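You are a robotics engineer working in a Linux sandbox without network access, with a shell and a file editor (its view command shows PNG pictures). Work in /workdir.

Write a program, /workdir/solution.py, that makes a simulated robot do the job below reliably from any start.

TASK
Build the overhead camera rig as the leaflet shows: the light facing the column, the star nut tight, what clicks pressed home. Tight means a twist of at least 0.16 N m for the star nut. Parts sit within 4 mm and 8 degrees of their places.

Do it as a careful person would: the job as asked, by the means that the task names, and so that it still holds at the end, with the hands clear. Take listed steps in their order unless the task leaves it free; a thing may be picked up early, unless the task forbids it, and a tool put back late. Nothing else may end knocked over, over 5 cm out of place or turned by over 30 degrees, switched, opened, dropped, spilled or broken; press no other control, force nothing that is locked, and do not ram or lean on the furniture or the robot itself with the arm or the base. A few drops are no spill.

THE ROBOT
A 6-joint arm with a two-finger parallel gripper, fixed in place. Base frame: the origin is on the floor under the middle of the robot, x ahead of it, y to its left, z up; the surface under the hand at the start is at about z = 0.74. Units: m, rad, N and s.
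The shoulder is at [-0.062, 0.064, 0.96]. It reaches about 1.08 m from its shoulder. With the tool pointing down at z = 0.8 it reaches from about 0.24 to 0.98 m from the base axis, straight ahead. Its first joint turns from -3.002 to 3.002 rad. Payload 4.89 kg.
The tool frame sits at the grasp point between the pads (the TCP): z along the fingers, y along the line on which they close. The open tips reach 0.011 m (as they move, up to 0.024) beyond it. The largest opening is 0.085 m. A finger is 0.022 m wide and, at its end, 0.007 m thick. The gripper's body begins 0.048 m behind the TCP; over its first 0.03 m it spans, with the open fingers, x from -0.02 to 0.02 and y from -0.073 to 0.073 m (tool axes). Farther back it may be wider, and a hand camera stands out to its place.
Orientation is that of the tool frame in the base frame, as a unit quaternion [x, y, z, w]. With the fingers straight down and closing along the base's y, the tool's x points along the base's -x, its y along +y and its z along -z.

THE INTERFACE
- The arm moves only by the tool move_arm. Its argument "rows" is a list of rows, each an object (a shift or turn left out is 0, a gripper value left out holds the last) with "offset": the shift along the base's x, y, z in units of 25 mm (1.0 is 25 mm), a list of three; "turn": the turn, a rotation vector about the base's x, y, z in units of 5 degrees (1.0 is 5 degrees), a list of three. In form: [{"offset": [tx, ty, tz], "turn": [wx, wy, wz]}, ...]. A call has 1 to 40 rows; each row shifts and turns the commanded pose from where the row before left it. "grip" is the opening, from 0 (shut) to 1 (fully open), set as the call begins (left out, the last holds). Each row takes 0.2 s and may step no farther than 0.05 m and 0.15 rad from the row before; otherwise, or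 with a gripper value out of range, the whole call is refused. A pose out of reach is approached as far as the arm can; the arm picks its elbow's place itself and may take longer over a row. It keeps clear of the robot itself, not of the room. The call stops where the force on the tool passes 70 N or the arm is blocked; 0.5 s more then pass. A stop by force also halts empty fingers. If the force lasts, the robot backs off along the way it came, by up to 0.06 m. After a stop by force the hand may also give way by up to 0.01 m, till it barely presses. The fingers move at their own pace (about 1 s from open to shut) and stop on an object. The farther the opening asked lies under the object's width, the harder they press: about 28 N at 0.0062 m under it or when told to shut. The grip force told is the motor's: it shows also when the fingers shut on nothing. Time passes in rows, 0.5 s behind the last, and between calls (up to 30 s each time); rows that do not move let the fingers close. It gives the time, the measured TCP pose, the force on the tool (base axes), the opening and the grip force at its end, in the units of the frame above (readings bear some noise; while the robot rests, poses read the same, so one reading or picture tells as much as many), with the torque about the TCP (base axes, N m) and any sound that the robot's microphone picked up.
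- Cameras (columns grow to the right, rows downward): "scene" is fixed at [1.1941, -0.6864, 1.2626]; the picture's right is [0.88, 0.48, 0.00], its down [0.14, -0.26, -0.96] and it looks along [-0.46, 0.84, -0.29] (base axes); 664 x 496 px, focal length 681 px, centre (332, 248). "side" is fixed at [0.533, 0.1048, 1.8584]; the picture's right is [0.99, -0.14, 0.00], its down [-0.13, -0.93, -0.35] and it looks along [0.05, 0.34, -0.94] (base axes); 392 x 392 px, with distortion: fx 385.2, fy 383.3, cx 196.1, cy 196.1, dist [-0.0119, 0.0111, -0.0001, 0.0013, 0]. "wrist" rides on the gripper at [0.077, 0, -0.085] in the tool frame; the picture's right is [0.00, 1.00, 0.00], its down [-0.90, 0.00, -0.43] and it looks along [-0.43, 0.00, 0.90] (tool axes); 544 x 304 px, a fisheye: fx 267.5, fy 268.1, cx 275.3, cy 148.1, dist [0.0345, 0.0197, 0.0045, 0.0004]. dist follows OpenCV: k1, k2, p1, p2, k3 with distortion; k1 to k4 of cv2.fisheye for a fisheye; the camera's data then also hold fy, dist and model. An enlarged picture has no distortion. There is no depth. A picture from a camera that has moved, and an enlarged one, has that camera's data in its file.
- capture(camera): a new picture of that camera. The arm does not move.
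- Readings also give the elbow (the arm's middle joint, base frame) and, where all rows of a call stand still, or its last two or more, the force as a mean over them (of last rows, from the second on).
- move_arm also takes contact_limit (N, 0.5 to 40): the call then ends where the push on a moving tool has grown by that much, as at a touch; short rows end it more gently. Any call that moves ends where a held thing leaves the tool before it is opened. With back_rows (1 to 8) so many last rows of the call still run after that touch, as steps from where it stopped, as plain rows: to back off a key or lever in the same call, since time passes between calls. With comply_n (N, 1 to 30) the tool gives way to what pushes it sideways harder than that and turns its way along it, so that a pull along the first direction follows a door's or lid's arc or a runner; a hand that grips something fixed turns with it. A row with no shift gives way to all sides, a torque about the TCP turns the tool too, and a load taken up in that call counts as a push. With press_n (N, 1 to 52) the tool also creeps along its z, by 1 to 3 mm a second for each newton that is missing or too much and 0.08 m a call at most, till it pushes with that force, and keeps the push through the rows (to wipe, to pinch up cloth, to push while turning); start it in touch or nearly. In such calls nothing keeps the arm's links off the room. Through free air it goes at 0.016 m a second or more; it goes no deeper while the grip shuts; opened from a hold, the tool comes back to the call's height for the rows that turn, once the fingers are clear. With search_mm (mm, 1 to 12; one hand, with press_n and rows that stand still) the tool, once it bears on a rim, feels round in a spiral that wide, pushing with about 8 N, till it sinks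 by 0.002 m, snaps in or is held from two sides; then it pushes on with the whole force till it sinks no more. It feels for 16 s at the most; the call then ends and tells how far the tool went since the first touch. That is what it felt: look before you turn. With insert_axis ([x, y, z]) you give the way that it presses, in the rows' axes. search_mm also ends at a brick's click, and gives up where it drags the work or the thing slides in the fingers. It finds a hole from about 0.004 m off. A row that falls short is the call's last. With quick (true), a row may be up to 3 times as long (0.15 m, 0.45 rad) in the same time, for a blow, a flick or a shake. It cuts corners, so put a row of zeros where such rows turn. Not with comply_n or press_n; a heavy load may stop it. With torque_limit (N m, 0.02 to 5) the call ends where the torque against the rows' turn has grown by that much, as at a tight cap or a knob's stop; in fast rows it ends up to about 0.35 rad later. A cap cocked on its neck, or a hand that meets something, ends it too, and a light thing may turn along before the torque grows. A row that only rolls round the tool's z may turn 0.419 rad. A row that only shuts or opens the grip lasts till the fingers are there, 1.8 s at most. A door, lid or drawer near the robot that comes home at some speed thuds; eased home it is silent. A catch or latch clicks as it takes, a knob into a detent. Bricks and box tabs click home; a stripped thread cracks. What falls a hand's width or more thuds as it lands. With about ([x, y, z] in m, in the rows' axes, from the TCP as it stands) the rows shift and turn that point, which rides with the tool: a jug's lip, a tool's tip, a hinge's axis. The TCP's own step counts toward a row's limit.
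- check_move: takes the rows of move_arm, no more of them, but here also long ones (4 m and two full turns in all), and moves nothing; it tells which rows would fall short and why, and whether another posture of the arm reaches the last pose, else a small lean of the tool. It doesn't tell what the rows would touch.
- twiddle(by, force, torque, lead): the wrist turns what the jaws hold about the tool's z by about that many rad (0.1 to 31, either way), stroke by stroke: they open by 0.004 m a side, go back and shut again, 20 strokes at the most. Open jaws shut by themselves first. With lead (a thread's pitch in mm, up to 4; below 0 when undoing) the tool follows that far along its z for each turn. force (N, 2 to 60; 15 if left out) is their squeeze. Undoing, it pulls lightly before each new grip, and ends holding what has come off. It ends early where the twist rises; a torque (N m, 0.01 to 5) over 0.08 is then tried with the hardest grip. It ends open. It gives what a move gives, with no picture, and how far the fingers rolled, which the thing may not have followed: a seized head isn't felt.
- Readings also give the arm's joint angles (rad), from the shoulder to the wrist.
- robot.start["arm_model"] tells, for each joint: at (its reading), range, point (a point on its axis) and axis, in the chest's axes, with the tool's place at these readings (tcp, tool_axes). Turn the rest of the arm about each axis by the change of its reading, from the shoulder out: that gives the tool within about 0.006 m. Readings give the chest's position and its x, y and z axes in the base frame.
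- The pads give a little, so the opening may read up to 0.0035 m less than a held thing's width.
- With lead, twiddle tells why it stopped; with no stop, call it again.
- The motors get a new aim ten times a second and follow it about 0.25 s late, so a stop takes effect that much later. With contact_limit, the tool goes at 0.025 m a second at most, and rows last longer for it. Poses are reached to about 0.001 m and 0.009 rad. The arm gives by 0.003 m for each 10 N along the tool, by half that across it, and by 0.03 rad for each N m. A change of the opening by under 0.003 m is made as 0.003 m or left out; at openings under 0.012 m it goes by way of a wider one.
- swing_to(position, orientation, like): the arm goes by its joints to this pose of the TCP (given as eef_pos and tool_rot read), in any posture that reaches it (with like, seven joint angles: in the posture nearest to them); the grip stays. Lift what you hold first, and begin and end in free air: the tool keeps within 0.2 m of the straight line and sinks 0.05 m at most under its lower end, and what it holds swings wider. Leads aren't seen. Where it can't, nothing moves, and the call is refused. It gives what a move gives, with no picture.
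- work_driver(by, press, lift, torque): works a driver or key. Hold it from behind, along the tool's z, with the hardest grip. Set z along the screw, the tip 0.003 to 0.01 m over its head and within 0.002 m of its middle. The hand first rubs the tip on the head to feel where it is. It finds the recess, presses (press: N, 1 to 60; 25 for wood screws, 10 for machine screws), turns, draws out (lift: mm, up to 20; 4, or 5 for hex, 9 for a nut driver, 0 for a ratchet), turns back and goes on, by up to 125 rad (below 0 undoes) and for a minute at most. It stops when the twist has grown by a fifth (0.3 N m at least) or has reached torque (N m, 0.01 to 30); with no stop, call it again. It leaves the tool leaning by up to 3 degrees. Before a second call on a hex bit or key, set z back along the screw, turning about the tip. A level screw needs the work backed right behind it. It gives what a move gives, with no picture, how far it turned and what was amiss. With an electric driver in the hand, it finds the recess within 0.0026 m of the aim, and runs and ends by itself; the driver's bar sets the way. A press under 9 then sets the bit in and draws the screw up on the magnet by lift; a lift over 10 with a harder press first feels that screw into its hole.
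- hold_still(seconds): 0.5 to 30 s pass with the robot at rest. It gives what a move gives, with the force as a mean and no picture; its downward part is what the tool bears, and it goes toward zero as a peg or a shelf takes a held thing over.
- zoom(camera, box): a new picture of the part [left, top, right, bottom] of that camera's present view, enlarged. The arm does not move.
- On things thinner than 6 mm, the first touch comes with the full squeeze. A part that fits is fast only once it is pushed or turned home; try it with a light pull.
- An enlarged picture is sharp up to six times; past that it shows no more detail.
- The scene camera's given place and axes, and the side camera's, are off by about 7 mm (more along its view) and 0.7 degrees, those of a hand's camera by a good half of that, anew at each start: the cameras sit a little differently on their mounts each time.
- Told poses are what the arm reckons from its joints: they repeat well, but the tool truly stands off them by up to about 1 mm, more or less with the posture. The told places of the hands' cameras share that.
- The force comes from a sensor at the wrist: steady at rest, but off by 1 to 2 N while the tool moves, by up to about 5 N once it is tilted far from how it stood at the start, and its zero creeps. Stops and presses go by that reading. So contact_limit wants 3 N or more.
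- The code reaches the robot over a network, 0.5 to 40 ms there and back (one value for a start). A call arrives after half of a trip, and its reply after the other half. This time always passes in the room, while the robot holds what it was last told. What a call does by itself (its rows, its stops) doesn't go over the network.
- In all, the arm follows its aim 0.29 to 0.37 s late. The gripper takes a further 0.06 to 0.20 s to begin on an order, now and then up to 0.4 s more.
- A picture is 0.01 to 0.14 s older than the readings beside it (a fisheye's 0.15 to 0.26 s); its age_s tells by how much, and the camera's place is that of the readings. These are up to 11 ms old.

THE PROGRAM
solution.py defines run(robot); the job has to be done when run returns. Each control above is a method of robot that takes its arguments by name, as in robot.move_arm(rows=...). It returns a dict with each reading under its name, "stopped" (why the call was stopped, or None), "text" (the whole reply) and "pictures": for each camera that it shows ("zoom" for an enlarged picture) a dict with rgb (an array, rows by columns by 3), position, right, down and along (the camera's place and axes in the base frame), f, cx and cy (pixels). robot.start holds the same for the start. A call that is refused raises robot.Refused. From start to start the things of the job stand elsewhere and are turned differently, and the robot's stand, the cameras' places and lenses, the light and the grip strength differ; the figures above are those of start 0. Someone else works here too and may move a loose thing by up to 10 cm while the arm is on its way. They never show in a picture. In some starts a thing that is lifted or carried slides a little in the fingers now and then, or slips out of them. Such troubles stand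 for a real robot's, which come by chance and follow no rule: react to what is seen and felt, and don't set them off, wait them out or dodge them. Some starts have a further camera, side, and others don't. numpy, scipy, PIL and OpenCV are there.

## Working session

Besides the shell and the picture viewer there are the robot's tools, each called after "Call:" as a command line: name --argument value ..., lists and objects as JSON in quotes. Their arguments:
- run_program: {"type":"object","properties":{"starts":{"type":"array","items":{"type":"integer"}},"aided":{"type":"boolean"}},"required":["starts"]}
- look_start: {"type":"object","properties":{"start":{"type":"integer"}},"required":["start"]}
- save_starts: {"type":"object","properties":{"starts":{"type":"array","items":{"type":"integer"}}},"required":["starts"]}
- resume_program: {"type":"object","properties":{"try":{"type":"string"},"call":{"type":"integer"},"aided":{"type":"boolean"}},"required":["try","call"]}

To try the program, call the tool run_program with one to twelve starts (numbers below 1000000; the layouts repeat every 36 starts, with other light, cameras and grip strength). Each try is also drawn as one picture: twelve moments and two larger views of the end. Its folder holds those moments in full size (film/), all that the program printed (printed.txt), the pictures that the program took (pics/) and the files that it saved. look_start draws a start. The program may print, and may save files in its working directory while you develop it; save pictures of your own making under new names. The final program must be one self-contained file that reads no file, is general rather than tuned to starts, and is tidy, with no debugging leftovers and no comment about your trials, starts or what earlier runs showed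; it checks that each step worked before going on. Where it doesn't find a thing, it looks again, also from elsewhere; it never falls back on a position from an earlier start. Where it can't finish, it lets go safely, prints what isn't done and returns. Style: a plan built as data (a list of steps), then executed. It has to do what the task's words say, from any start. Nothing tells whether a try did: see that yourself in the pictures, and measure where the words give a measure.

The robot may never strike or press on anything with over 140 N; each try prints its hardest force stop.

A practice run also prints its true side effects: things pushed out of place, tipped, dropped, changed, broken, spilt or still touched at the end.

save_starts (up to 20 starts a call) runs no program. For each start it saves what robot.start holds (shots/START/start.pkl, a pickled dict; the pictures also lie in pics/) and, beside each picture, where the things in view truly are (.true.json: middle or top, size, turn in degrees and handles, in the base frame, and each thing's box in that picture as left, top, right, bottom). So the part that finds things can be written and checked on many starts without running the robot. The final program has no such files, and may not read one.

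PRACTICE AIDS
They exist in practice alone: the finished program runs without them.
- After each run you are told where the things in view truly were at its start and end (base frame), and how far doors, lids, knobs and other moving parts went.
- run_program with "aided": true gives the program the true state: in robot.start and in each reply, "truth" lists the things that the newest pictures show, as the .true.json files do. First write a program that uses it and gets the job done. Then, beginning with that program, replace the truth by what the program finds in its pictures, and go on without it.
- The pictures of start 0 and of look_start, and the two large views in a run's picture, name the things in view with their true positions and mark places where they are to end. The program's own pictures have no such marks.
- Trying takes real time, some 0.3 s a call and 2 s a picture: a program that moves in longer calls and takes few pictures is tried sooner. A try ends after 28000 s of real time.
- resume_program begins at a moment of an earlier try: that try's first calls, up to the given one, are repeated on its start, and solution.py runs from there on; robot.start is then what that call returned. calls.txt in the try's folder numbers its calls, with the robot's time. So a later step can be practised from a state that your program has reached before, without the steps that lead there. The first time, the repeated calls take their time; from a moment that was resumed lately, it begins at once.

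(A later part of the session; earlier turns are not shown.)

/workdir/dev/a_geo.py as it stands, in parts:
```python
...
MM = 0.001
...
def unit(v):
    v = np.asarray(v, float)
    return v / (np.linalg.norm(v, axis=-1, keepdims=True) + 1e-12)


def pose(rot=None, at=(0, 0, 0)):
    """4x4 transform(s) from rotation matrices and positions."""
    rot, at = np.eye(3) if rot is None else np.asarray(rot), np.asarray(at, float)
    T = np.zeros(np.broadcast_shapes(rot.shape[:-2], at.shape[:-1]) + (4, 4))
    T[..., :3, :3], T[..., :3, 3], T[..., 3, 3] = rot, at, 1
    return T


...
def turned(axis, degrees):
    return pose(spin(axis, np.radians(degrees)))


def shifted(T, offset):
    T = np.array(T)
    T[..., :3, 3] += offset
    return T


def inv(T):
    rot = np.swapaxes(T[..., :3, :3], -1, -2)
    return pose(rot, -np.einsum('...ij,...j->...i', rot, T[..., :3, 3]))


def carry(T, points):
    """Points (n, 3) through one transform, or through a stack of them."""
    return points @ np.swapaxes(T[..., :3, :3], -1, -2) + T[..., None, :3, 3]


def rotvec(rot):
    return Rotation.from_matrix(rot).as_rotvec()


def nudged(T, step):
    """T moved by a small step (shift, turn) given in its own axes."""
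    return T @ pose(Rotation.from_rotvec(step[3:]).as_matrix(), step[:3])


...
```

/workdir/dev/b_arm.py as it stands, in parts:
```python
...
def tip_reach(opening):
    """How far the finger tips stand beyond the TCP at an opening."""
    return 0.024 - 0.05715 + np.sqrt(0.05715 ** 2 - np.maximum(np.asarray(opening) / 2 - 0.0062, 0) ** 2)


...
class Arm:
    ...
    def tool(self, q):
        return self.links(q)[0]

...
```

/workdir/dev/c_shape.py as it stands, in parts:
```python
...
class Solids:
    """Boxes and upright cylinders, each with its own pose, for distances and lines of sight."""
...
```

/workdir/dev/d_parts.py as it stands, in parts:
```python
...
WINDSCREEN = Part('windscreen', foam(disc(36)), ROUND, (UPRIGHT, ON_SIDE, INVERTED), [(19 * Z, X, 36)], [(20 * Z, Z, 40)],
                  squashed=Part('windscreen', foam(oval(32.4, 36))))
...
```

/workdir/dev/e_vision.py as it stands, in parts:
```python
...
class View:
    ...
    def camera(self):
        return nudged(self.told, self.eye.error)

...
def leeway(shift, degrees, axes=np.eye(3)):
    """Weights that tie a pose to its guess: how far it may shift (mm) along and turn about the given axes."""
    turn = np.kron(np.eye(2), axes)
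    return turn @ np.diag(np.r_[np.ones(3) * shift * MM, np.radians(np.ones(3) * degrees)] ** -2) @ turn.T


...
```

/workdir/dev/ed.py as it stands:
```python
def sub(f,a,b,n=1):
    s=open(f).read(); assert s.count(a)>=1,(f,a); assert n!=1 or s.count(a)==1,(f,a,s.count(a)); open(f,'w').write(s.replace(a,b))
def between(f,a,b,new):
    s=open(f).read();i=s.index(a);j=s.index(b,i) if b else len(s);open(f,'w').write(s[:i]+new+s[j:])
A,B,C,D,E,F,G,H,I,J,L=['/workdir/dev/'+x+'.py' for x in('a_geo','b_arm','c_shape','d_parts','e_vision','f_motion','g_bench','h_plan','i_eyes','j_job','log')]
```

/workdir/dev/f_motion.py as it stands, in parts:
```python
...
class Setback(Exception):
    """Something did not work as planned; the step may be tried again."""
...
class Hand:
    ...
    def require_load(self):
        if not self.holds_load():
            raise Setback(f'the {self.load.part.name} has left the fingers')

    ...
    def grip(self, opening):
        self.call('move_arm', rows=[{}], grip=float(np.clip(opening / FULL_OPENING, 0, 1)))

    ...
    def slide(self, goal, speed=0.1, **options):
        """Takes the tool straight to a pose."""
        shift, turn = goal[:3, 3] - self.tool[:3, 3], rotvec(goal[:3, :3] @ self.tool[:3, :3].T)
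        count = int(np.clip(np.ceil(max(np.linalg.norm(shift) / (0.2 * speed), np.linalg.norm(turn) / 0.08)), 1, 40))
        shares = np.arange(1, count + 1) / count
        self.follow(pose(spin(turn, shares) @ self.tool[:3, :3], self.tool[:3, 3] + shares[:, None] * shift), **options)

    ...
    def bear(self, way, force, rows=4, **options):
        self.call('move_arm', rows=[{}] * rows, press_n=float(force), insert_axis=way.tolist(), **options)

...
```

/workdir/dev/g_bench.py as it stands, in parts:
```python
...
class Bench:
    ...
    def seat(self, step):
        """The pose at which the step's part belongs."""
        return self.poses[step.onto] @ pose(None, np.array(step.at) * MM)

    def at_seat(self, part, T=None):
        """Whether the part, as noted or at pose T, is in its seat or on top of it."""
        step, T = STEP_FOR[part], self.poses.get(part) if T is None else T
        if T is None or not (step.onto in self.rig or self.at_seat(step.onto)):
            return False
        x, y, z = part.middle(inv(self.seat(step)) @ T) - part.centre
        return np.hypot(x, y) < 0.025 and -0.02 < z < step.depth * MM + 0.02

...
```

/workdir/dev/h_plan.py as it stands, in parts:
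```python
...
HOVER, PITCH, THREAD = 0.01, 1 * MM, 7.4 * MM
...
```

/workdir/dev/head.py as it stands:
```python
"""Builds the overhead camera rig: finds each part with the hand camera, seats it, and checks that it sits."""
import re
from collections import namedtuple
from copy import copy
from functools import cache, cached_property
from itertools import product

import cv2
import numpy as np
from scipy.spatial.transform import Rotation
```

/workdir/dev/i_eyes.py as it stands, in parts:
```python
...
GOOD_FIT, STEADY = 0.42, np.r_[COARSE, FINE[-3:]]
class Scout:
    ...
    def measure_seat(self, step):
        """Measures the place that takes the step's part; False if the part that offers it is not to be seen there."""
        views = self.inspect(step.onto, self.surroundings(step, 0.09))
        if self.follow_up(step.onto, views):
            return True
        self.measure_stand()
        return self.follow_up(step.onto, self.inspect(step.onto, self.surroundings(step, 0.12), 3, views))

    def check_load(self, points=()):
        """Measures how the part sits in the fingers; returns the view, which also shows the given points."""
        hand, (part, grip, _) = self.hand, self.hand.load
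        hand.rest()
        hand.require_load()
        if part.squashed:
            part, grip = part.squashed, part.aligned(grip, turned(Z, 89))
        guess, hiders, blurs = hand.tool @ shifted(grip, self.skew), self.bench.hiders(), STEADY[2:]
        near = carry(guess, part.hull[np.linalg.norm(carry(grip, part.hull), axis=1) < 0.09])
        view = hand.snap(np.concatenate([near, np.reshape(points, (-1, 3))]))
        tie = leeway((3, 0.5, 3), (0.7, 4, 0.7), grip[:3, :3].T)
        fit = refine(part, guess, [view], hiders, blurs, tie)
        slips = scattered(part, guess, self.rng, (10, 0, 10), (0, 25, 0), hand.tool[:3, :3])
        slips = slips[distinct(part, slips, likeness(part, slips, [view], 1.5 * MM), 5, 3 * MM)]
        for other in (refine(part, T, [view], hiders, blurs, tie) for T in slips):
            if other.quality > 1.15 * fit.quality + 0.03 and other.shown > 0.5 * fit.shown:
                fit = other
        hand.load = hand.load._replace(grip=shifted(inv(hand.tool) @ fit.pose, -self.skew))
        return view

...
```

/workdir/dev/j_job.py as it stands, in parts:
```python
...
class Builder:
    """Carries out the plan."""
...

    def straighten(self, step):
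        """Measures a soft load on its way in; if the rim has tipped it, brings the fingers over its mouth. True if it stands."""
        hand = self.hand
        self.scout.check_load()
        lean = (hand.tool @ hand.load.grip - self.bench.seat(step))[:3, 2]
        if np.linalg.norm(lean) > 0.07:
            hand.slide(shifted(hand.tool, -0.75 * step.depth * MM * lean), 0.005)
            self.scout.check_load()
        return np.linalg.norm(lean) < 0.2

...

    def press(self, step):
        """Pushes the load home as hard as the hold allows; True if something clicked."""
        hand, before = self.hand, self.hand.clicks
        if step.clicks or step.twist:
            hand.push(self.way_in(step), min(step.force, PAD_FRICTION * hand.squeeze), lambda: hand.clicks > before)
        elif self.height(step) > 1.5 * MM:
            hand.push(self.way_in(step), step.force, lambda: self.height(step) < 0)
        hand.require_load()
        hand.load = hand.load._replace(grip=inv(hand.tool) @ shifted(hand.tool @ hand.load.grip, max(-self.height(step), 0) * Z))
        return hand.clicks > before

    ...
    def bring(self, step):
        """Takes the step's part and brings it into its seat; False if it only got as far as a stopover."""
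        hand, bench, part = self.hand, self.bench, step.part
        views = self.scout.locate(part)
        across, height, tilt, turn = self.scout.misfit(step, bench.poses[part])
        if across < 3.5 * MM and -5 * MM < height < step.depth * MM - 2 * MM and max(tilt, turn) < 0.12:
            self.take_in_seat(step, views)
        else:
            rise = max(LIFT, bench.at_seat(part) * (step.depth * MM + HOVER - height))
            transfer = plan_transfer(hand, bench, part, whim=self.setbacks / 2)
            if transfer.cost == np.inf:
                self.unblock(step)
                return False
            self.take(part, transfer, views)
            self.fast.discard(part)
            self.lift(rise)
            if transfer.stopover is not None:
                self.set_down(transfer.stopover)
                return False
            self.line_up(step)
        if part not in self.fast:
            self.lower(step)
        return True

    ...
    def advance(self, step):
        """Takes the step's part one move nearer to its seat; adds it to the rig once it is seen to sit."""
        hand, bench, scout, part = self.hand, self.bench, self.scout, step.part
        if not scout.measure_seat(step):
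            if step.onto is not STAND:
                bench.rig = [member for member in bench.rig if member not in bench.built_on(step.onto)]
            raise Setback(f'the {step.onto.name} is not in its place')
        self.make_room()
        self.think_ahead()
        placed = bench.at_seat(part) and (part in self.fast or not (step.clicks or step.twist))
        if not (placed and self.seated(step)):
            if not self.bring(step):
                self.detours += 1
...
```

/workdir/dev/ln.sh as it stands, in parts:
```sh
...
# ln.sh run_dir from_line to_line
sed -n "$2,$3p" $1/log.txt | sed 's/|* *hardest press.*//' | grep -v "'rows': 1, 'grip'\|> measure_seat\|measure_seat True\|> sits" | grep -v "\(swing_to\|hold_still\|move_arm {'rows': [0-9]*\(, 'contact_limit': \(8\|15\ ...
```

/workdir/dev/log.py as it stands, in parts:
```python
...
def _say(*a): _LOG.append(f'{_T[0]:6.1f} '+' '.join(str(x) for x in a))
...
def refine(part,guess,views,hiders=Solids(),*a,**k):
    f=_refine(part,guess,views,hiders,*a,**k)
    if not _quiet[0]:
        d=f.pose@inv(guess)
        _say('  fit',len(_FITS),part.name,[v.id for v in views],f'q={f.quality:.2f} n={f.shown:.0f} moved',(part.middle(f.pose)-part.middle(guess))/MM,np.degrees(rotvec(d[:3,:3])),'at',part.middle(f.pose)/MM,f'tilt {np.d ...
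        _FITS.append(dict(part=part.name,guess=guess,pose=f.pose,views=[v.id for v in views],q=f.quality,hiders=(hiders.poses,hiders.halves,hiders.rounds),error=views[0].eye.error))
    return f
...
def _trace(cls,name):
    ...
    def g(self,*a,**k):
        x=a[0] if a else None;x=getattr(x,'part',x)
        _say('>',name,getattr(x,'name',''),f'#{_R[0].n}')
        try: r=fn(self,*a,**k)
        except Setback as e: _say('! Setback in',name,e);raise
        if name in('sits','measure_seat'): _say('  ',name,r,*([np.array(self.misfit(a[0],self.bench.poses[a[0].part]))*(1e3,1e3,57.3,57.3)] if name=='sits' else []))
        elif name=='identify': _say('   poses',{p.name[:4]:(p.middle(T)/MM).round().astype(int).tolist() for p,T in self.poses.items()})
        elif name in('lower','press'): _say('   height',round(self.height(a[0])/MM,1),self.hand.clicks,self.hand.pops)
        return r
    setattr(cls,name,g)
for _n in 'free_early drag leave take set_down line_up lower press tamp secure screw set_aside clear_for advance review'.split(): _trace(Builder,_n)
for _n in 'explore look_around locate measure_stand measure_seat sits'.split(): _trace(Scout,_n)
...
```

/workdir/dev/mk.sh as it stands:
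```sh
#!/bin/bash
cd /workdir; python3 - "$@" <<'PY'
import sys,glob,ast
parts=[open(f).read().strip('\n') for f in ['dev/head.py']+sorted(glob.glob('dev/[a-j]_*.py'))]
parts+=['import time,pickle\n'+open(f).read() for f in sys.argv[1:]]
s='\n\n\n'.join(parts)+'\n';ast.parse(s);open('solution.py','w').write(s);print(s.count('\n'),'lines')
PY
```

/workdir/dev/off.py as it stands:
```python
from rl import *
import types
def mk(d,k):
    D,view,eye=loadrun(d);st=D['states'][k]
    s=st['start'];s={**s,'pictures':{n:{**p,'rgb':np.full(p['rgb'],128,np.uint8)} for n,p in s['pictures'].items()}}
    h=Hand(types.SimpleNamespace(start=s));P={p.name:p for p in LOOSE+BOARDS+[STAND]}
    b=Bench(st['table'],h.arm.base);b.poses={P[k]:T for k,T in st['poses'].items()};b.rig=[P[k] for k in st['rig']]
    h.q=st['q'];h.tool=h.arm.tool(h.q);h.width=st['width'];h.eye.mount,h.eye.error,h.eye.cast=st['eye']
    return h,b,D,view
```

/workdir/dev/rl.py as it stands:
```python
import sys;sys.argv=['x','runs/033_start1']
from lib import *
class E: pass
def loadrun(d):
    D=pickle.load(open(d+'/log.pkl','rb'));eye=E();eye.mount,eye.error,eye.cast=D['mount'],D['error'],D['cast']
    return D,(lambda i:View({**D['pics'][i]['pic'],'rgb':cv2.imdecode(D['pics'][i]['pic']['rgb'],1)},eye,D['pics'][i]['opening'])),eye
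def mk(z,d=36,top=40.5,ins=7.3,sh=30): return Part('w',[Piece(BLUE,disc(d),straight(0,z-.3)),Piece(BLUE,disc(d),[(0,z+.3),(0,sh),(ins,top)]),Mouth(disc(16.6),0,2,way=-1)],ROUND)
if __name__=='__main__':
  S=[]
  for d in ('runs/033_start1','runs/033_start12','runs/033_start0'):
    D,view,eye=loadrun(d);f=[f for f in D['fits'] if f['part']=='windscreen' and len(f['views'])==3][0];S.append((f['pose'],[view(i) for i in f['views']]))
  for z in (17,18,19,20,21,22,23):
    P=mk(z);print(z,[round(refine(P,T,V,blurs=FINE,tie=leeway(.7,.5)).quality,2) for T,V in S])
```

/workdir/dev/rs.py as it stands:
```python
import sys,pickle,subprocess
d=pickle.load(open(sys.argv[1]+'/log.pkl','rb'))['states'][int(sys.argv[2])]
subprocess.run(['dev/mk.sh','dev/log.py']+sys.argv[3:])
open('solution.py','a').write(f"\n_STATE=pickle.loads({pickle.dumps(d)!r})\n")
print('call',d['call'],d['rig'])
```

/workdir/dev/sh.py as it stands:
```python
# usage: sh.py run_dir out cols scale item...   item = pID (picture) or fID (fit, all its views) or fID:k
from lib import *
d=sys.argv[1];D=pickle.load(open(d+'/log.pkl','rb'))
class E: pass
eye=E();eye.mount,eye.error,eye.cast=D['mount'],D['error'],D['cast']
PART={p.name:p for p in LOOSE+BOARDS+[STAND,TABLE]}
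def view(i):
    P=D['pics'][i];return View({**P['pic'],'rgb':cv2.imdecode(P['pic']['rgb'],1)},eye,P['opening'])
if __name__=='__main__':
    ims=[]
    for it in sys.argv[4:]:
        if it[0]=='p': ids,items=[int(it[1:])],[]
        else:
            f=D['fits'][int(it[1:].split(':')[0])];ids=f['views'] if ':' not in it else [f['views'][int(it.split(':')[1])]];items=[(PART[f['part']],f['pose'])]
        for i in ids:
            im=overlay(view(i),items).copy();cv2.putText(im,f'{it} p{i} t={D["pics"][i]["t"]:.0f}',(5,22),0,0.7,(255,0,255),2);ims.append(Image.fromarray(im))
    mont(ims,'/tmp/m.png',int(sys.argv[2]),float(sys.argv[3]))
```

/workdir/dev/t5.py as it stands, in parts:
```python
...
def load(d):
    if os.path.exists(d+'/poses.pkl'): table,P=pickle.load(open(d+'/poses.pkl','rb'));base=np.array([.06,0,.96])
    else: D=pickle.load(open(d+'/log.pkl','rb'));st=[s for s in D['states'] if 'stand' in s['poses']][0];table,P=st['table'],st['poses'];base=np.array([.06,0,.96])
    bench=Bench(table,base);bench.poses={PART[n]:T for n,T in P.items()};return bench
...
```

```bash
cd /workdir/dev; cat > q.py <<'E'
from off import *
import glob
A=[]
for d in sorted(glob.glob('../runs/03[4-8]_*'))+['../runs/042_start44']:
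    try: D,view,eye=loadrun(d)
    except Exception: continue
    F=D['fits']
    for i,f in enumerate(F[:-1]):
        if f['part']=='microphone' and len(f['views'])==1 and F[i-1]['part']=='windscreen' and F[i+1]['part']=='windscreen' and F[i-1]['views']==f['views'] and len(F[i+1]['views'])==1:
            j=i+1
            while F[j+1]['part']=='windscreen' and len(F[j+1]['views'])==1 and j+2<len(F): j+=1
            v=view(f['views'][0]);T=v.camera@inv(nudged(D['mount'],D['error']))
            part=WINDSCREEN.squashed;g0=inv(T)@F[i-1]['pose']
            v=view(F[j]['views'][0]);T2=v.camera@inv(nudged(D['mount'],D['error']));res=[]
            for a in (-30,-15,0,15,30):
              for dz in (0,-5):
                g=shifted(g0,dz*MM*Z);c=carry(g,np.array([[0,0,.008]]))[0]
                g=pose(None,c)@turned(Y,a)@pose(None,-c)@g
                res.append(refine(part,T2@g,[v],Solids(),STEADY[2:],leeway((3,.5,3),(.7,4,.7),g[:3,:3].T)))
            b=max(res,key=lambda r:r.quality);gg=inv(T2)@b.pose
            ex=unit(T[:3,0]*(1,1,0));ey=np.cross(Z,ex);B=np.array([ex,ey,Z])
            top=lambda P:carry(P,np.array([[0,0,.04]]))[0]
            a,c=B@(top(f['guess'])-b.pose[:3,3])/MM,B@(top(f['pose'])-b.pose[:3,3])/MM
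            print(d[8:],'pre',a.round(1),'line',c.round(1),'q',round(f['q'],2),round(b.quality,2),'tip',np.degrees(rotvec(gg[:3,:3]@g0[:3,:3].T))[1].round(0),'dgrip',((gg-g0)[:3,3]/MM).round(1))
            A.append(np.r_[a[:2],c[:2]])
A=np.array(A);print(np.median(A,0),np.median(np.abs(A),0),A.std(0))
E
python3 q.py
```

```text
034_start0 pre [ 1.1  0.8 -8.2] line [ 1.7  0.3 -8.2] q 0.53 0.56 tip -9.0 dgrip [-1.8  0.1 -4.2]
034_start1 pre [-1.6  0.4 -0.1] line [-0.6  0.2 -0.2] q 0.52 0.55 tip -1.0 dgrip [-0.2  0.  -0.5]
034_start12 pre [ 2.   0.3 -5.6] line [ 2.8  0.3 -4.8] q 0.7 0.66 tip -5.0 dgrip [-3.2 -0.1 -0.7]
034_start16 pre [-1.1 -0.2 -0.4] line [-0.3 -0.8 -0.9] q 0.65 0.67 tip 0.0 dgrip [ 0.1  0.1 -0.7]
034_start3 pre [-0.2 -0.9 -0.9] line [-0.2 -0.7 -1. ] q 0.64 0.64 tip 1.0 dgrip [ 0.3 -0.1 -0.3]
034_start7 pre [-1.1 -0.   0.2] line [0.3 0.3 0.4] q 0.47 0.59 tip 0.0 dgrip [-0.1 -0.1  0.1]
035_start10 pre [-0.8 -1.   0.3] line [-0.4 -0.7 -0.8] q 0.66 0.64 tip 0.0 dgrip [ 0.  -0.  -0.1]
035_start13 pre [-1.1 -0.6 -0.4] line [ 0.  -0.8 -0.1] q 0.52 0.62 tip 1.0 dgrip [-0.   0.   0.3]
035_start14 pre [  1.4   0.7 -11.8] line [  2.3   0.4 -11.7] q 0.54 0.58 tip -17.0 dgrip [-2.  -0.  -5.8]
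035_start14 pre [ 2.3  0.  -6.3] line [ 2.6  0.5 -5.9] q 0.55 0.62 tip -10.0 dgrip [-2.8  0.  -1.7]
035_start15 pre [-1.4 -1.  -0.9] line [-0.9 -0.9 -1.3] q 0.7 0.64 tip 1.0 dgrip [ 0.2  0.1 -0.9]
035_start2 pre [ 220.1 -189.3  174.1] line [ 218.7 -188.   172.6] q 0.79 0.51 tip -1.0 dgrip [-2.2  0.  -6.1]
035_start2 pre [  7.9   0.4 -11.5] line [  8.1   0.6 -11.5] q 0.76 0.27 tip -13.0 dgrip [-9.  -0.1  4.8]
035_start5 pre [-0.3 -0.4 -1.8] line [ 0.1  0.6 -1.8] q 0.45 0.58 tip 0.0 dgrip [ 0.1 -0.1 -0.2]
035_start6 pre [-1.2 -0.3  0.2] line [-0.2 -0.7 -0.2] q 0.69 0.68 tip 1.0 dgrip [ 0.2  0.  -0.3]
035_start8 pre [-0.6  0.2 -0. ] line [0.4 0.7 0.2] q 0.56 0.58 tip 1.0 dgrip [-0.   0.   0.2]
035_start9 pre [-1.   1.1 -0. ] line [-0.   0.9 -0.2] q 0.55 0.58 tip -0.0 dgrip [-0.2 -0.1 -0. ]
036_start11 pre [-0.3 -0.6 -0.2] line [ 0.3 -0.6 -0.2] q 0.38 0.59 tip -0.0 dgrip [-0.  -0.  -0.1]
036_start12 pre [ 0.1  0.  -5. ] line [ 0.1  0.  -5. ] q 0.0 0.48 tip 1.0 dgrip [ 1.6  0.  -2.6]
036_start17 pre [-0.5 -0.4  0.2] line [-0.5 -0.4  0.2] q 0.0 0.51 tip 1.0 dgrip [-0.1 -0.1  1.2]
036_start18 pre [-0.3  0.2 -0.3] line [ 0.2  0.  -0.2] q 0.5 0.63 tip -0.0 dgrip [ 0.1 -0.  -0.3]
036_start19 pre [-1.   0.6  0.1] line [0.2 0.7 0.3] q 0.51 0.59 tip -1.0 dgrip [ 0.1 -0.1 -0.9]
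036_start2 pre [ 0.3 -2.4  0.2] line [-0.  -0.6 -1.2] q 0.8 0.51 tip 1.0 dgrip [-0.1  0.  -0.6]
036_start4 pre [-1.   0.2 -0.3] line [-0.5  0.   0.3] q 0.5 0.56 tip -2.0 dgrip [-0.5 -0.1 -1.4]
036_start8 pre [-1.1  0.6  0. ] line [0.  0.2 0.2] q 0.45 0.55 tip 0.0 dgrip [-0.1  0.2  0.1]
037_start10 pre [-1.  -0.1  0.1] line [-0.2 -0.5 -0.3] q 0.66 0.67 tip 0.0 dgrip [ 0.  -0.1 -0.1]
037_start15 pre [-0.5 -0.3 -0.8] line [ 0.3 -0.6 -1.2] q 0.69 0.62 tip -1.0 dgrip [-1.9 -0.2  0.3]
037_start18 pre [ 0.6 -1.2 -0.2] line [ 0.8 -0.3  0.1] q 0.54 0.61 tip 0.0 dgrip [ 0. -0. -0.]
037_start19 pre [-1.2 -0.5  0.2] line [-0.2  0.3 -0.1] q 0.55 0.6 tip -0.0 dgrip [-0.4 -0.1 -0.4]
037_start3 pre [-1.3 -1.6 -0.2] line [-0.8 -0.8 -0.8] q 0.62 0.64 tip 0.0 dgrip [-0.  -0.1 -0.1]
037_start4 pre [-0.6  0.9  0.1] line [ 0.4  0.6 -0. ] q 0.53 0.59 tip -0.0 dgrip [-0.  0. -0.]
037_start5 pre [-0.3 -0.4 -0.7] line [ 0.1  0.  -0.3] q 0.52 0.58 tip -0.0 dgrip [-0.   0.1 -0.3]
037_start7 pre [-0.6  1.1  0.2] line [0.  0.6 0.2] q 0.5 0.57 tip -1.0 dgrip [-0.2 -0.1 -0.3]
038_start37 pre [0.5 0.8 0.5] line [0.6 0.5 0.6] q 0.49 0.56 tip -0.0 dgrip [-0.1  0.1 -0.1]
038_start42 pre [-0.5 -0.5 -1.2] line [-0.1 -0.2 -0.9] q 0.66 0.68 tip -0.0 dgrip [-0.1 -0.   0. ]
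038_start45 pre [-0.   0.6 -0. ] line [1.3 0.1 0.2] q 0.51 0.62 tip 0.0 dgrip [ 0.  -0.   0.1]
038_start49 pre [-1.3  0.9 -0.2] line [-0.2  0.   0.2] q 0.5 0.57 tip -0.0 dgrip [-0.2 -0.1  0.1]
038_start50 pre [ 1.3  1.6 -7.9] line [ 1.9  0.8 -7.9] q 0.55 0.57 tip -9.0 dgrip [-2.1 -0.1 -4.4]
038_start52 pre [-0.3 -1.2 -0.4] line [-0.3 -0.7 -0.9] q 0.6 0.66 tip 1.0 dgrip [ 0.1  0.3 -0.4]
038_start72 pre [1.6 1.5 0.6] line [1.4 1.  1.2] q 0.53 0.61 tip -1.0 dgrip [-0.5  0.1  0.2]
042_start44 pre [-1.9  0.   3.6] line [-0.9 -0.4  3.8] q 0.46 0.33 tip -17.0 dgrip [-1.7  0.3 -6.8]
[-0.47  0.04  0.07  0.04] [1.   0.58 0.34 0.55] [34.01 29.21 33.7  29.01]
```

```bash
cd /workdir/dev; python3 - <<'E'
from ed import *
sub(I,"""        for other in (refine(part, T, [view], hiders, blurs, tie) for T in slips):
""","""        tips = hand.tool @ pose(None, tip_reach(hand.width) * Z)
        tipped = tips @ turned(Y, [-30, -15, 15, 30]) @ inv(tips) @ guess
        for other in (refine(part, T, [view], hiders, blurs, tie) for T in [*slips, *tipped]):
""")
between(J,"    def straighten(self, step):","    def press(self, step):",'''    def back_out(self, step):
        self.hand.slide(shifted(self.hand.tool, (step.depth * MM + HOVER - self.height(step)) * Z), 0.03)
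        raise Setback(f'the {step.part.name} did not find its way in')

    def lower(self, step):
        """Feels the load down into its seat, searching for the opening if it meets the rim."""
        hand, down = self.hand, -self.bench.seat(step)[:3, 2]
        entered = THREAD + 3 * MM if step.twist else np.clip(step.depth / 2, 4, 6) * MM
        for attempt in range(4):
            for height, speed in ((step.depth * MM - 7 * MM, 0.005), (-1.5 * MM, 0.01)):
                if self.height(step) > max(height, -1.5 * MM) + MM:
                    hand.slide(shifted(hand.tool, (self.height(step) - height) * down), speed, contact_limit=4 + attempt)
                    if hand.stopped:
                        break
            hand.require_load()
            if self.height(step) < entered:
                return
            if attempt in (1, 2):
                hand.bear(down, 9, search_mm=4)
                hand.bear(down, 1)
        self.back_out(step)

    def slip_on(self, step):
        """Lowers a soft load bit by bit; where the rim tips it in the fingers, brings them over its mouth."""
        hand, up, before = self.hand, self.bench.seat(step)[:3, 2], self.hand.clicks
        for attempt in range(9):
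            hand.slide(shifted(hand.tool, -min(self.height(step) + MM, 8 * MM) * up), 0.006, contact_limit=5)
            if hand.clicks > before:
                return
            self.scout.check_load()
            lean = (hand.tool @ hand.load.grip)[:3, 2] - up
            if self.height(step) < (2 + attempt) * MM and np.linalg.norm(lean) < 0.15:
                return
            if np.linalg.norm(lean) > 0.07:
                hand.slide(shifted(hand.tool, -0.012 * lean), 0.005)
        self.back_out(step)

''')
sub(J,"""        if part not in self.fast:
            self.lower(step)
""","""        if part not in self.fast:
            (self.slip_on if part.squashed else self.lower)(step)
""")
sub(J,"        if not scout.measure_seat(step):\n","        if not scout.measure_seat(step) and not bench.at_seat(part):\n")
sub(L,"'free_early drag leave take set_down line_up lower press","'free_early drag leave take set_down line_up lower slip_on press")
sub(L,"elif name in('lower','press')","elif name in('lower','slip_on','press')")
E
cd ..; grep -n "def between" -A3 dev/ed.py; grep -n "def press" dev/j_job.py; sed -i 's/self.lower(step);h.slide/self.slip_on(step);h.slide/' dev/bias.py
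cat > dev/bias.py <<'E'

_lu=Builder.line_up;_BIAS=[2.5,-2.5,4.0,-4.0]
def _line(self,step):
    _lu(self,step)
    while step.part is WINDSCREEN and _BIAS:
        h=self.hand
        b=_BIAS.pop(0);_say('BIAS',b);h.slide(shifted(h.tool,b*MM*h.tool[:3,0]),0.02)
        c=h.clicks
        try:
            self.slip_on(step)
            if h.clicks>c: raise SystemExit
            h.slide(shifted(h.tool,(30*MM-self.height(step))*Z),0.02)
        except Setback: pass
        self.scout.check_load();_lu(self,step)
Builder.line_up=_line
E
python3 dev/rs.py runs/038_start45 10 dev/bias.py
```

```text
3:def between(f,a,b,new):
4-    s=open(f).read();i=s.index(a);j=s.index(b,i) if b else len(s);open(f,'w').write(s[:i]+new+s[j:])
5-A,B,C,D,E,F,G,H,I,J,L=['/workdir/dev/'+x+'.py' for x in('a_geo','b_arm','c_shape','d_parts','e_vision','f_motion','g_bench','h_plan','i_eyes','j_job','log')]
170:    def press(self, step):
2547 lines
call 539 ['stand', 'black column', 'silver column', 'boom', 'star nut', 'counterweight', 'camera', 'battery', 'microphone']
```

Call:
resume_program --try "038_start45" --call 539

```text
start 45: the program ran to its end; ended at 1364 s after 217 calls; force stops 0; side effects: none; picture: runs/044_start45/film.png
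truly, at the start (base frame, m): slate stand middle [0.677, 0.489, 0.762], turned -51.0 degrees; red boom middle [0.337, 0.605, 0.775], turned -47.0 degrees; counterweight middle [0.356, 0.823, 0.758], turned -78.0 degrees; small camera middle [1.015, 0.239, 0.779], turned 96.0 degrees; black column middle [0.421, 0.75, 0.806], turned -47.0 degrees; silver column middle [0.488, 0.677, 0.798], turned -47.0 degrees; star nut middle [0.486, 0.791, 0.75], turned -44.0 degrees; battery pack middle [0.754, 0.171, 0.757], turned 107.0 degrees; microphone middle [0.932, 0.316, 0.759], turned -14.0 degrees; foam windscreen middle [0.828, 0.131, 0.768], turned -137.0 degrees; video light middle [0.971, 0.144, 0.753], turned -44.0 degrees; column board middle [0.396, 0.659, 0.748], turned -47.0 degrees
truly, at the end (base frame, m): slate stand middle [0.656, 0.475, 0.762], turned -60.0 degrees; red boom middle [0.627, 0.528, 0.945], turned -60.0 degrees; counterweight middle [0.577, 0.613, 0.948], turned -95.0 degrees; small camera middle [0.67, 0.454, 0.937], turned 121.0 degrees; black column middle [0.609, 0.557, 0.816], turned -149.0 degrees; silver column middle [0.609, 0.557, 0.904], turned -59.0 degrees; star nut middle [0.609, 0.557, 0.949], turned -52.0 degrees; battery pack middle [0.671, 0.453, 0.974], turned 120.0 degrees; microphone middle [0.639, 0.507, 0.961], turned -169.0 degrees; foam windscreen middle [0.639, 0.506, 0.992], turned -122.0 degrees; video light middle [0.751, 0.419, 0.801], turned -60.0 degrees; leaflet middle [0.734, 0.574, 1.05], turned -45.0 degrees; column board middle [0.396, 0.659, 0.748], turned -47.0 degrees
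cpu 27
```

```bash
cd /workdir; grep -n "BIAS\|load \|height\|heard\|Setback\|> tamp\|> take\|= state\|'contact_limit': 5" runs/044_start45/log.txt | sed 's/|* *hardest press.*//' | sed "s/move_arm //; s/  */ /g; s/\[ /[/g; s/'//g; s/ M \[[^]]*\]//" | cut -c1-130 | head -70
```

```text
1:1051.7 = state 0 call 540
13:1075.5 > take windscreen #553
21:1092.2 load 1.0 N moved [-0.82 0.68 -0.21] [0.78 -1.22 -31.12]
24:1095.5 load 0.7 N moved [0.79 0.38 -0.32] [-0.05 0.47 0.23]
28:1105.0 load 0.6 N moved [-0.5 -0.51 -0.25] [-0.22 -0.02 0. ]
32:1107.2 BIAS 2.5
35:1110.2 #577 {rows: 7, contact_limit: 5} [636.6 506.1 1019.6] F [-0.3 0.1 3.7] w 0.0319 4.0 
37:1111.2 load -2.1 N moved [-0.34 0.02 0.85] [0.08 -1.27 -0.04]
38:1113.8 #580 {rows: 7, contact_limit: 5} [636.2 506.5 1012.8] F [-1.2 0.6 6.7] w 0.0319 4.0 
40:1114.8 load -4.6 N moved [11.49 0.02 -11.07] [-0.16 -24.01 -0.09]
42:1118.8 #584 {rows: 7, contact_limit: 5} [640. 504.3 1009.4] F [-1.3 1.9 1.9] w 0.0319 3.9 stopped in row 6: the force on the to
44:1119.8 load -0.1 N moved [0.67 -0.23 -0.08] [-0.15 1.01 -0.07]
46:1124.1 #588 {rows: 7, contact_limit: 5} [644.7 501.4 1004. ] F [-1. 1.8 3. ] w 0.0319 3.2 
48:1125.1 load -1.0 N moved [6.47 0.26 -5.13] [-0.09 2.34 0.31]
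50:1129.0 #592 {rows: 7, contact_limit: 5} [648. 499.3 1002.3] F [-2.3 2.3 0.9] w 0.0323 4.1 stopped in row 6: the force on the to
52:1130.0 load 0.9 N moved [-9.91 0.12 12.6 ] [-0.23 30.34 -0.18]
53:1130.0 height 2.7 0 0
56:1133.2 load 1.0 N moved [3.64 -0.08 5.87] [-1.99 -4.2 -0.12]
61:1139.4 load 0.9 N moved [0.19 0.06 -0.33] [-0.7 -0.87 -0.02]
64:1140.7 BIAS -2.5
67:1143.7 #605 {rows: 7, contact_limit: 5} [652.4 499.3 1022.6] F [-2.2 0.8 3.1] w 0.0319 3.0 
69:1144.8 load -1.3 N moved [-0.14 -0.47 -0.68] [-0.34 0.29 0.11]
70:1147.3 #608 {rows: 7, contact_limit: 5} [651.9 499.4 1014.6] F [-0.1 0.7 1.4] w 0.0319 2.8 
72:1148.3 load 0.3 N moved [0.24 0.44 0.58] [0.08 6.01 0.3 ]
74:1151.9 #612 {rows: 7, contact_limit: 5} [650.8 500.1 1007.6] F [-0.4 0.1 2.3] w 0.0319 3.3 
76:1152.9 load -0.8 N moved [-0.09 -0.11 -0.25] [0.41 -2.31 -0.37]
77:1152.9 height 1.0 0 0
80:1156.6 load 1.7 N moved [-0. 0.37 0.11] [0.18 -0.29 0.01]
85:1162.8 load 1.3 N moved [0.24 -0.28 -0.04] [0.17 -0.36 -0.12]
89:1165.0 BIAS 4.0
92:1168.0 #626 {rows: 7, contact_limit: 5} [645.1 502.3 1022.5] F [0. 1.3 2. ] w 0.0319 2.8 
94:1169.0 load 0.0 N moved [0.05 -0.11 -1.19] [-0.31 -5.7 0.28]
96:1172.6 #630 {rows: 7, contact_limit: 5} [645.8 501.8 1014.7] F [0. 0.5 2.7] w 0.0319 3.6 
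98:1173.6 load -0.8 N moved [-0.09 0.02 0.69] [-0.14 -5.66 -0.31]
100:1177.4 #634 {rows: 7, contact_limit: 5} [647.8 500.8 1007.8] F [-0.7 1.1 2.8] w 0.0319 3.3 
102:1178.4 load -0.9 N moved [0.57 0.06 -0.36] [0.03 6.02 0.03]
103:1178.4 height 1.4 0 0
106:1182.1 load 2.1 N moved [-0.51 -0.4 -0.04] [0.08 0.44 -0.16]
111:1188.0 load 0.7 N moved [0.4 0.27 -1.55] [0.02 -0.31 0.5 ]
115:1190.3 BIAS -4.0
118:1193.3 #648 {rows: 7, contact_limit: 5} [653.9 497.8 1019.8] F [-1. 0. 2.9] w 0.0319 3.4 
120:1194.3 load -1.1 N moved [-0.41 0.12 1.78] [0.18 6.92 -0.24]
122:1197.9 #652 {rows: 7, contact_limit: 5} [652.9 498.5 1012. ] F [-1.5 0.1 2. ] w 0.0319 3.1 
124:1198.9 load -0.2 N moved [0.39 0.1 0.18] [-0.08 2.71 0.09]
126:1202.5 #656 {rows: 7, contact_limit: 5} [651.2 499.4 1005.3] F [-1.3 0.4 4.3] w 0.0319 3.3 
128:1203.5 load -2.6 N moved [0.55 0.11 -0.15] [0. -2.13 0.1 ]
129:1203.5 height -0.4 0 0
132:1207.2 load 1.5 N moved [-0.6 -0.29 -0.22] [0.11 -3.83 -0.13]
137:1213.1 load 1.3 N moved [0.81 -0.04 -2.05] [0.07 -0.81 0.04]
141:1216.6 #668 {rows: 7, contact_limit: 5} [650.9 499.5 1020.2] F [-1. -0.9 1. ] w 0.0319 3.1 
143:1217.6 load 1.2 N moved [-0.91 -0.14 2.24] [0.12 0.86 -0.11]
144:1220.1 #671 {rows: 7, contact_limit: 5} [650.7 499.8 1012.1] F [-0.6 0.4 0.6] w 0.0319 3.4 
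146:1221.1 load 1.1 N moved [-0.05 0.37 -0.01] [0.08 -0.22 0.06]
147:1223.4 #674 {rows: 6, contact_limit: 5} [650.4 499.7 1005.7] F [-0.1 0.1 1.8] w 0.0319 3.3 
149:1224.4 load -0.2 N moved [0.59 -0.26 -1.29] [-0.07 -0.27 0.01]
150:1224.4 height 0.7 0 0
153:1227.8 > tamp windscreen #678
158:1238.9 #684 {rows: 4, press_n: 10.0} [640.7 505.5 1035.6] F [-0.1 -0.8 10.2] w 0.0 19.3 heard: snap
168:1254.5 = state 1 call 693
179:1284.4 > take light #709
188:1304.6 load 0.5 N moved [0.21 0.27 -0.47] [0.32 0.37 0.12]
192:1313.8 load -0.6 N moved [0.74 0.65 -1.02] [-0.05 -0.08 -0.02]
198:1319.5 #729 {rows: 5, contact_limit: 5} [757.5 407.7 839.1] F [-2.3 -1.2 1.3] w 0.0559 28.3 stopped in row 4: the force on the
202:1325.5 height 5.5 0 0
207:1331.5 #736 {rows: 4, press_n: 18.0} [757.6 406.8 827.1] F [-3. -0.7 8.9] w 0.0559 28.0 heard: snap
209:1333.8 height 1.4 1 0
219:1345.8 = state 2 call 746
238:1359.0 = state 3 call 755
```

```bash
cd /workdir; sed -n 35,56p runs/044_start45/log.txt | grep "fit " | cut -c1-60,100-190; python3 dev/sh.py runs/044_start45 3 0.7 f9 f10 f11 f12 f13 f14
```

```text
1111.2   fit 9 windscreen [8] q=0.40 n=85 moved [ 0. -0.  0.4] tilt 0.5
1114.8   fit 10 windscreen [9] q=0.33 n=69 moved [ 0. -0.  012.18] tilt 24.1
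1119.8   fit 11 windscreen [10] q=0.34 n=83 moved [ 0. -0.  009.37] tilt 22.7
1125.1   fit 12 windscreen [11] q=0.35 n=88 moved [ 0. -0.  009.07] tilt 20.5
1130.0   fit 13 windscreen [12] q=0.38 n=94 moved [ 0. -0. -] tilt 9.9
1133.2   fit 14 windscreen [13] q=0.30 n=102 moved [ 0. -0. 4.73] tilt 6.4
```

View /tmp/m.png

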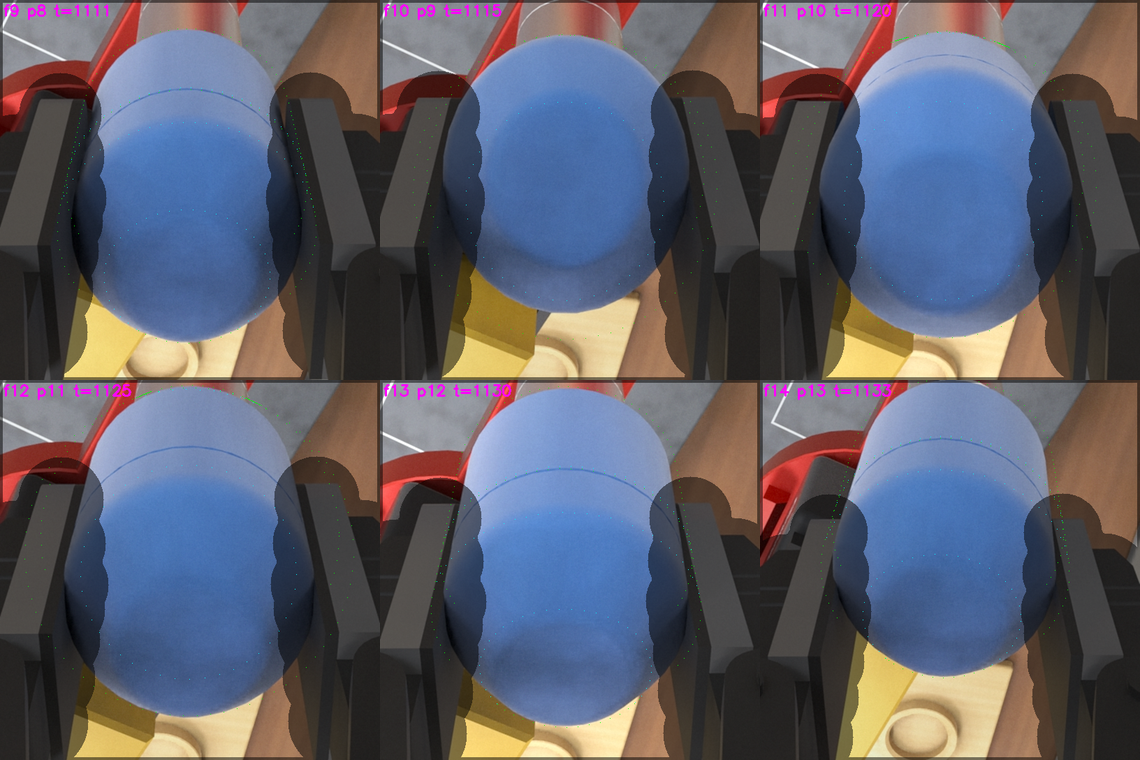

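```bash
cd /workdir/dev; python3 - <<'E'
from ed import *
sub(J,"-min(self.height(step) + MM, 8 * MM) * up","-min(self.height(step) + MM, 6.5 * MM) * up")
sub(J,"< (2 + attempt) * MM and","< attempt * MM and")
E
cd ..; dev/mk.sh dev/log.py; awk 'length>130' dev/[a-j]_*.py
```

```text
2528 lines
```

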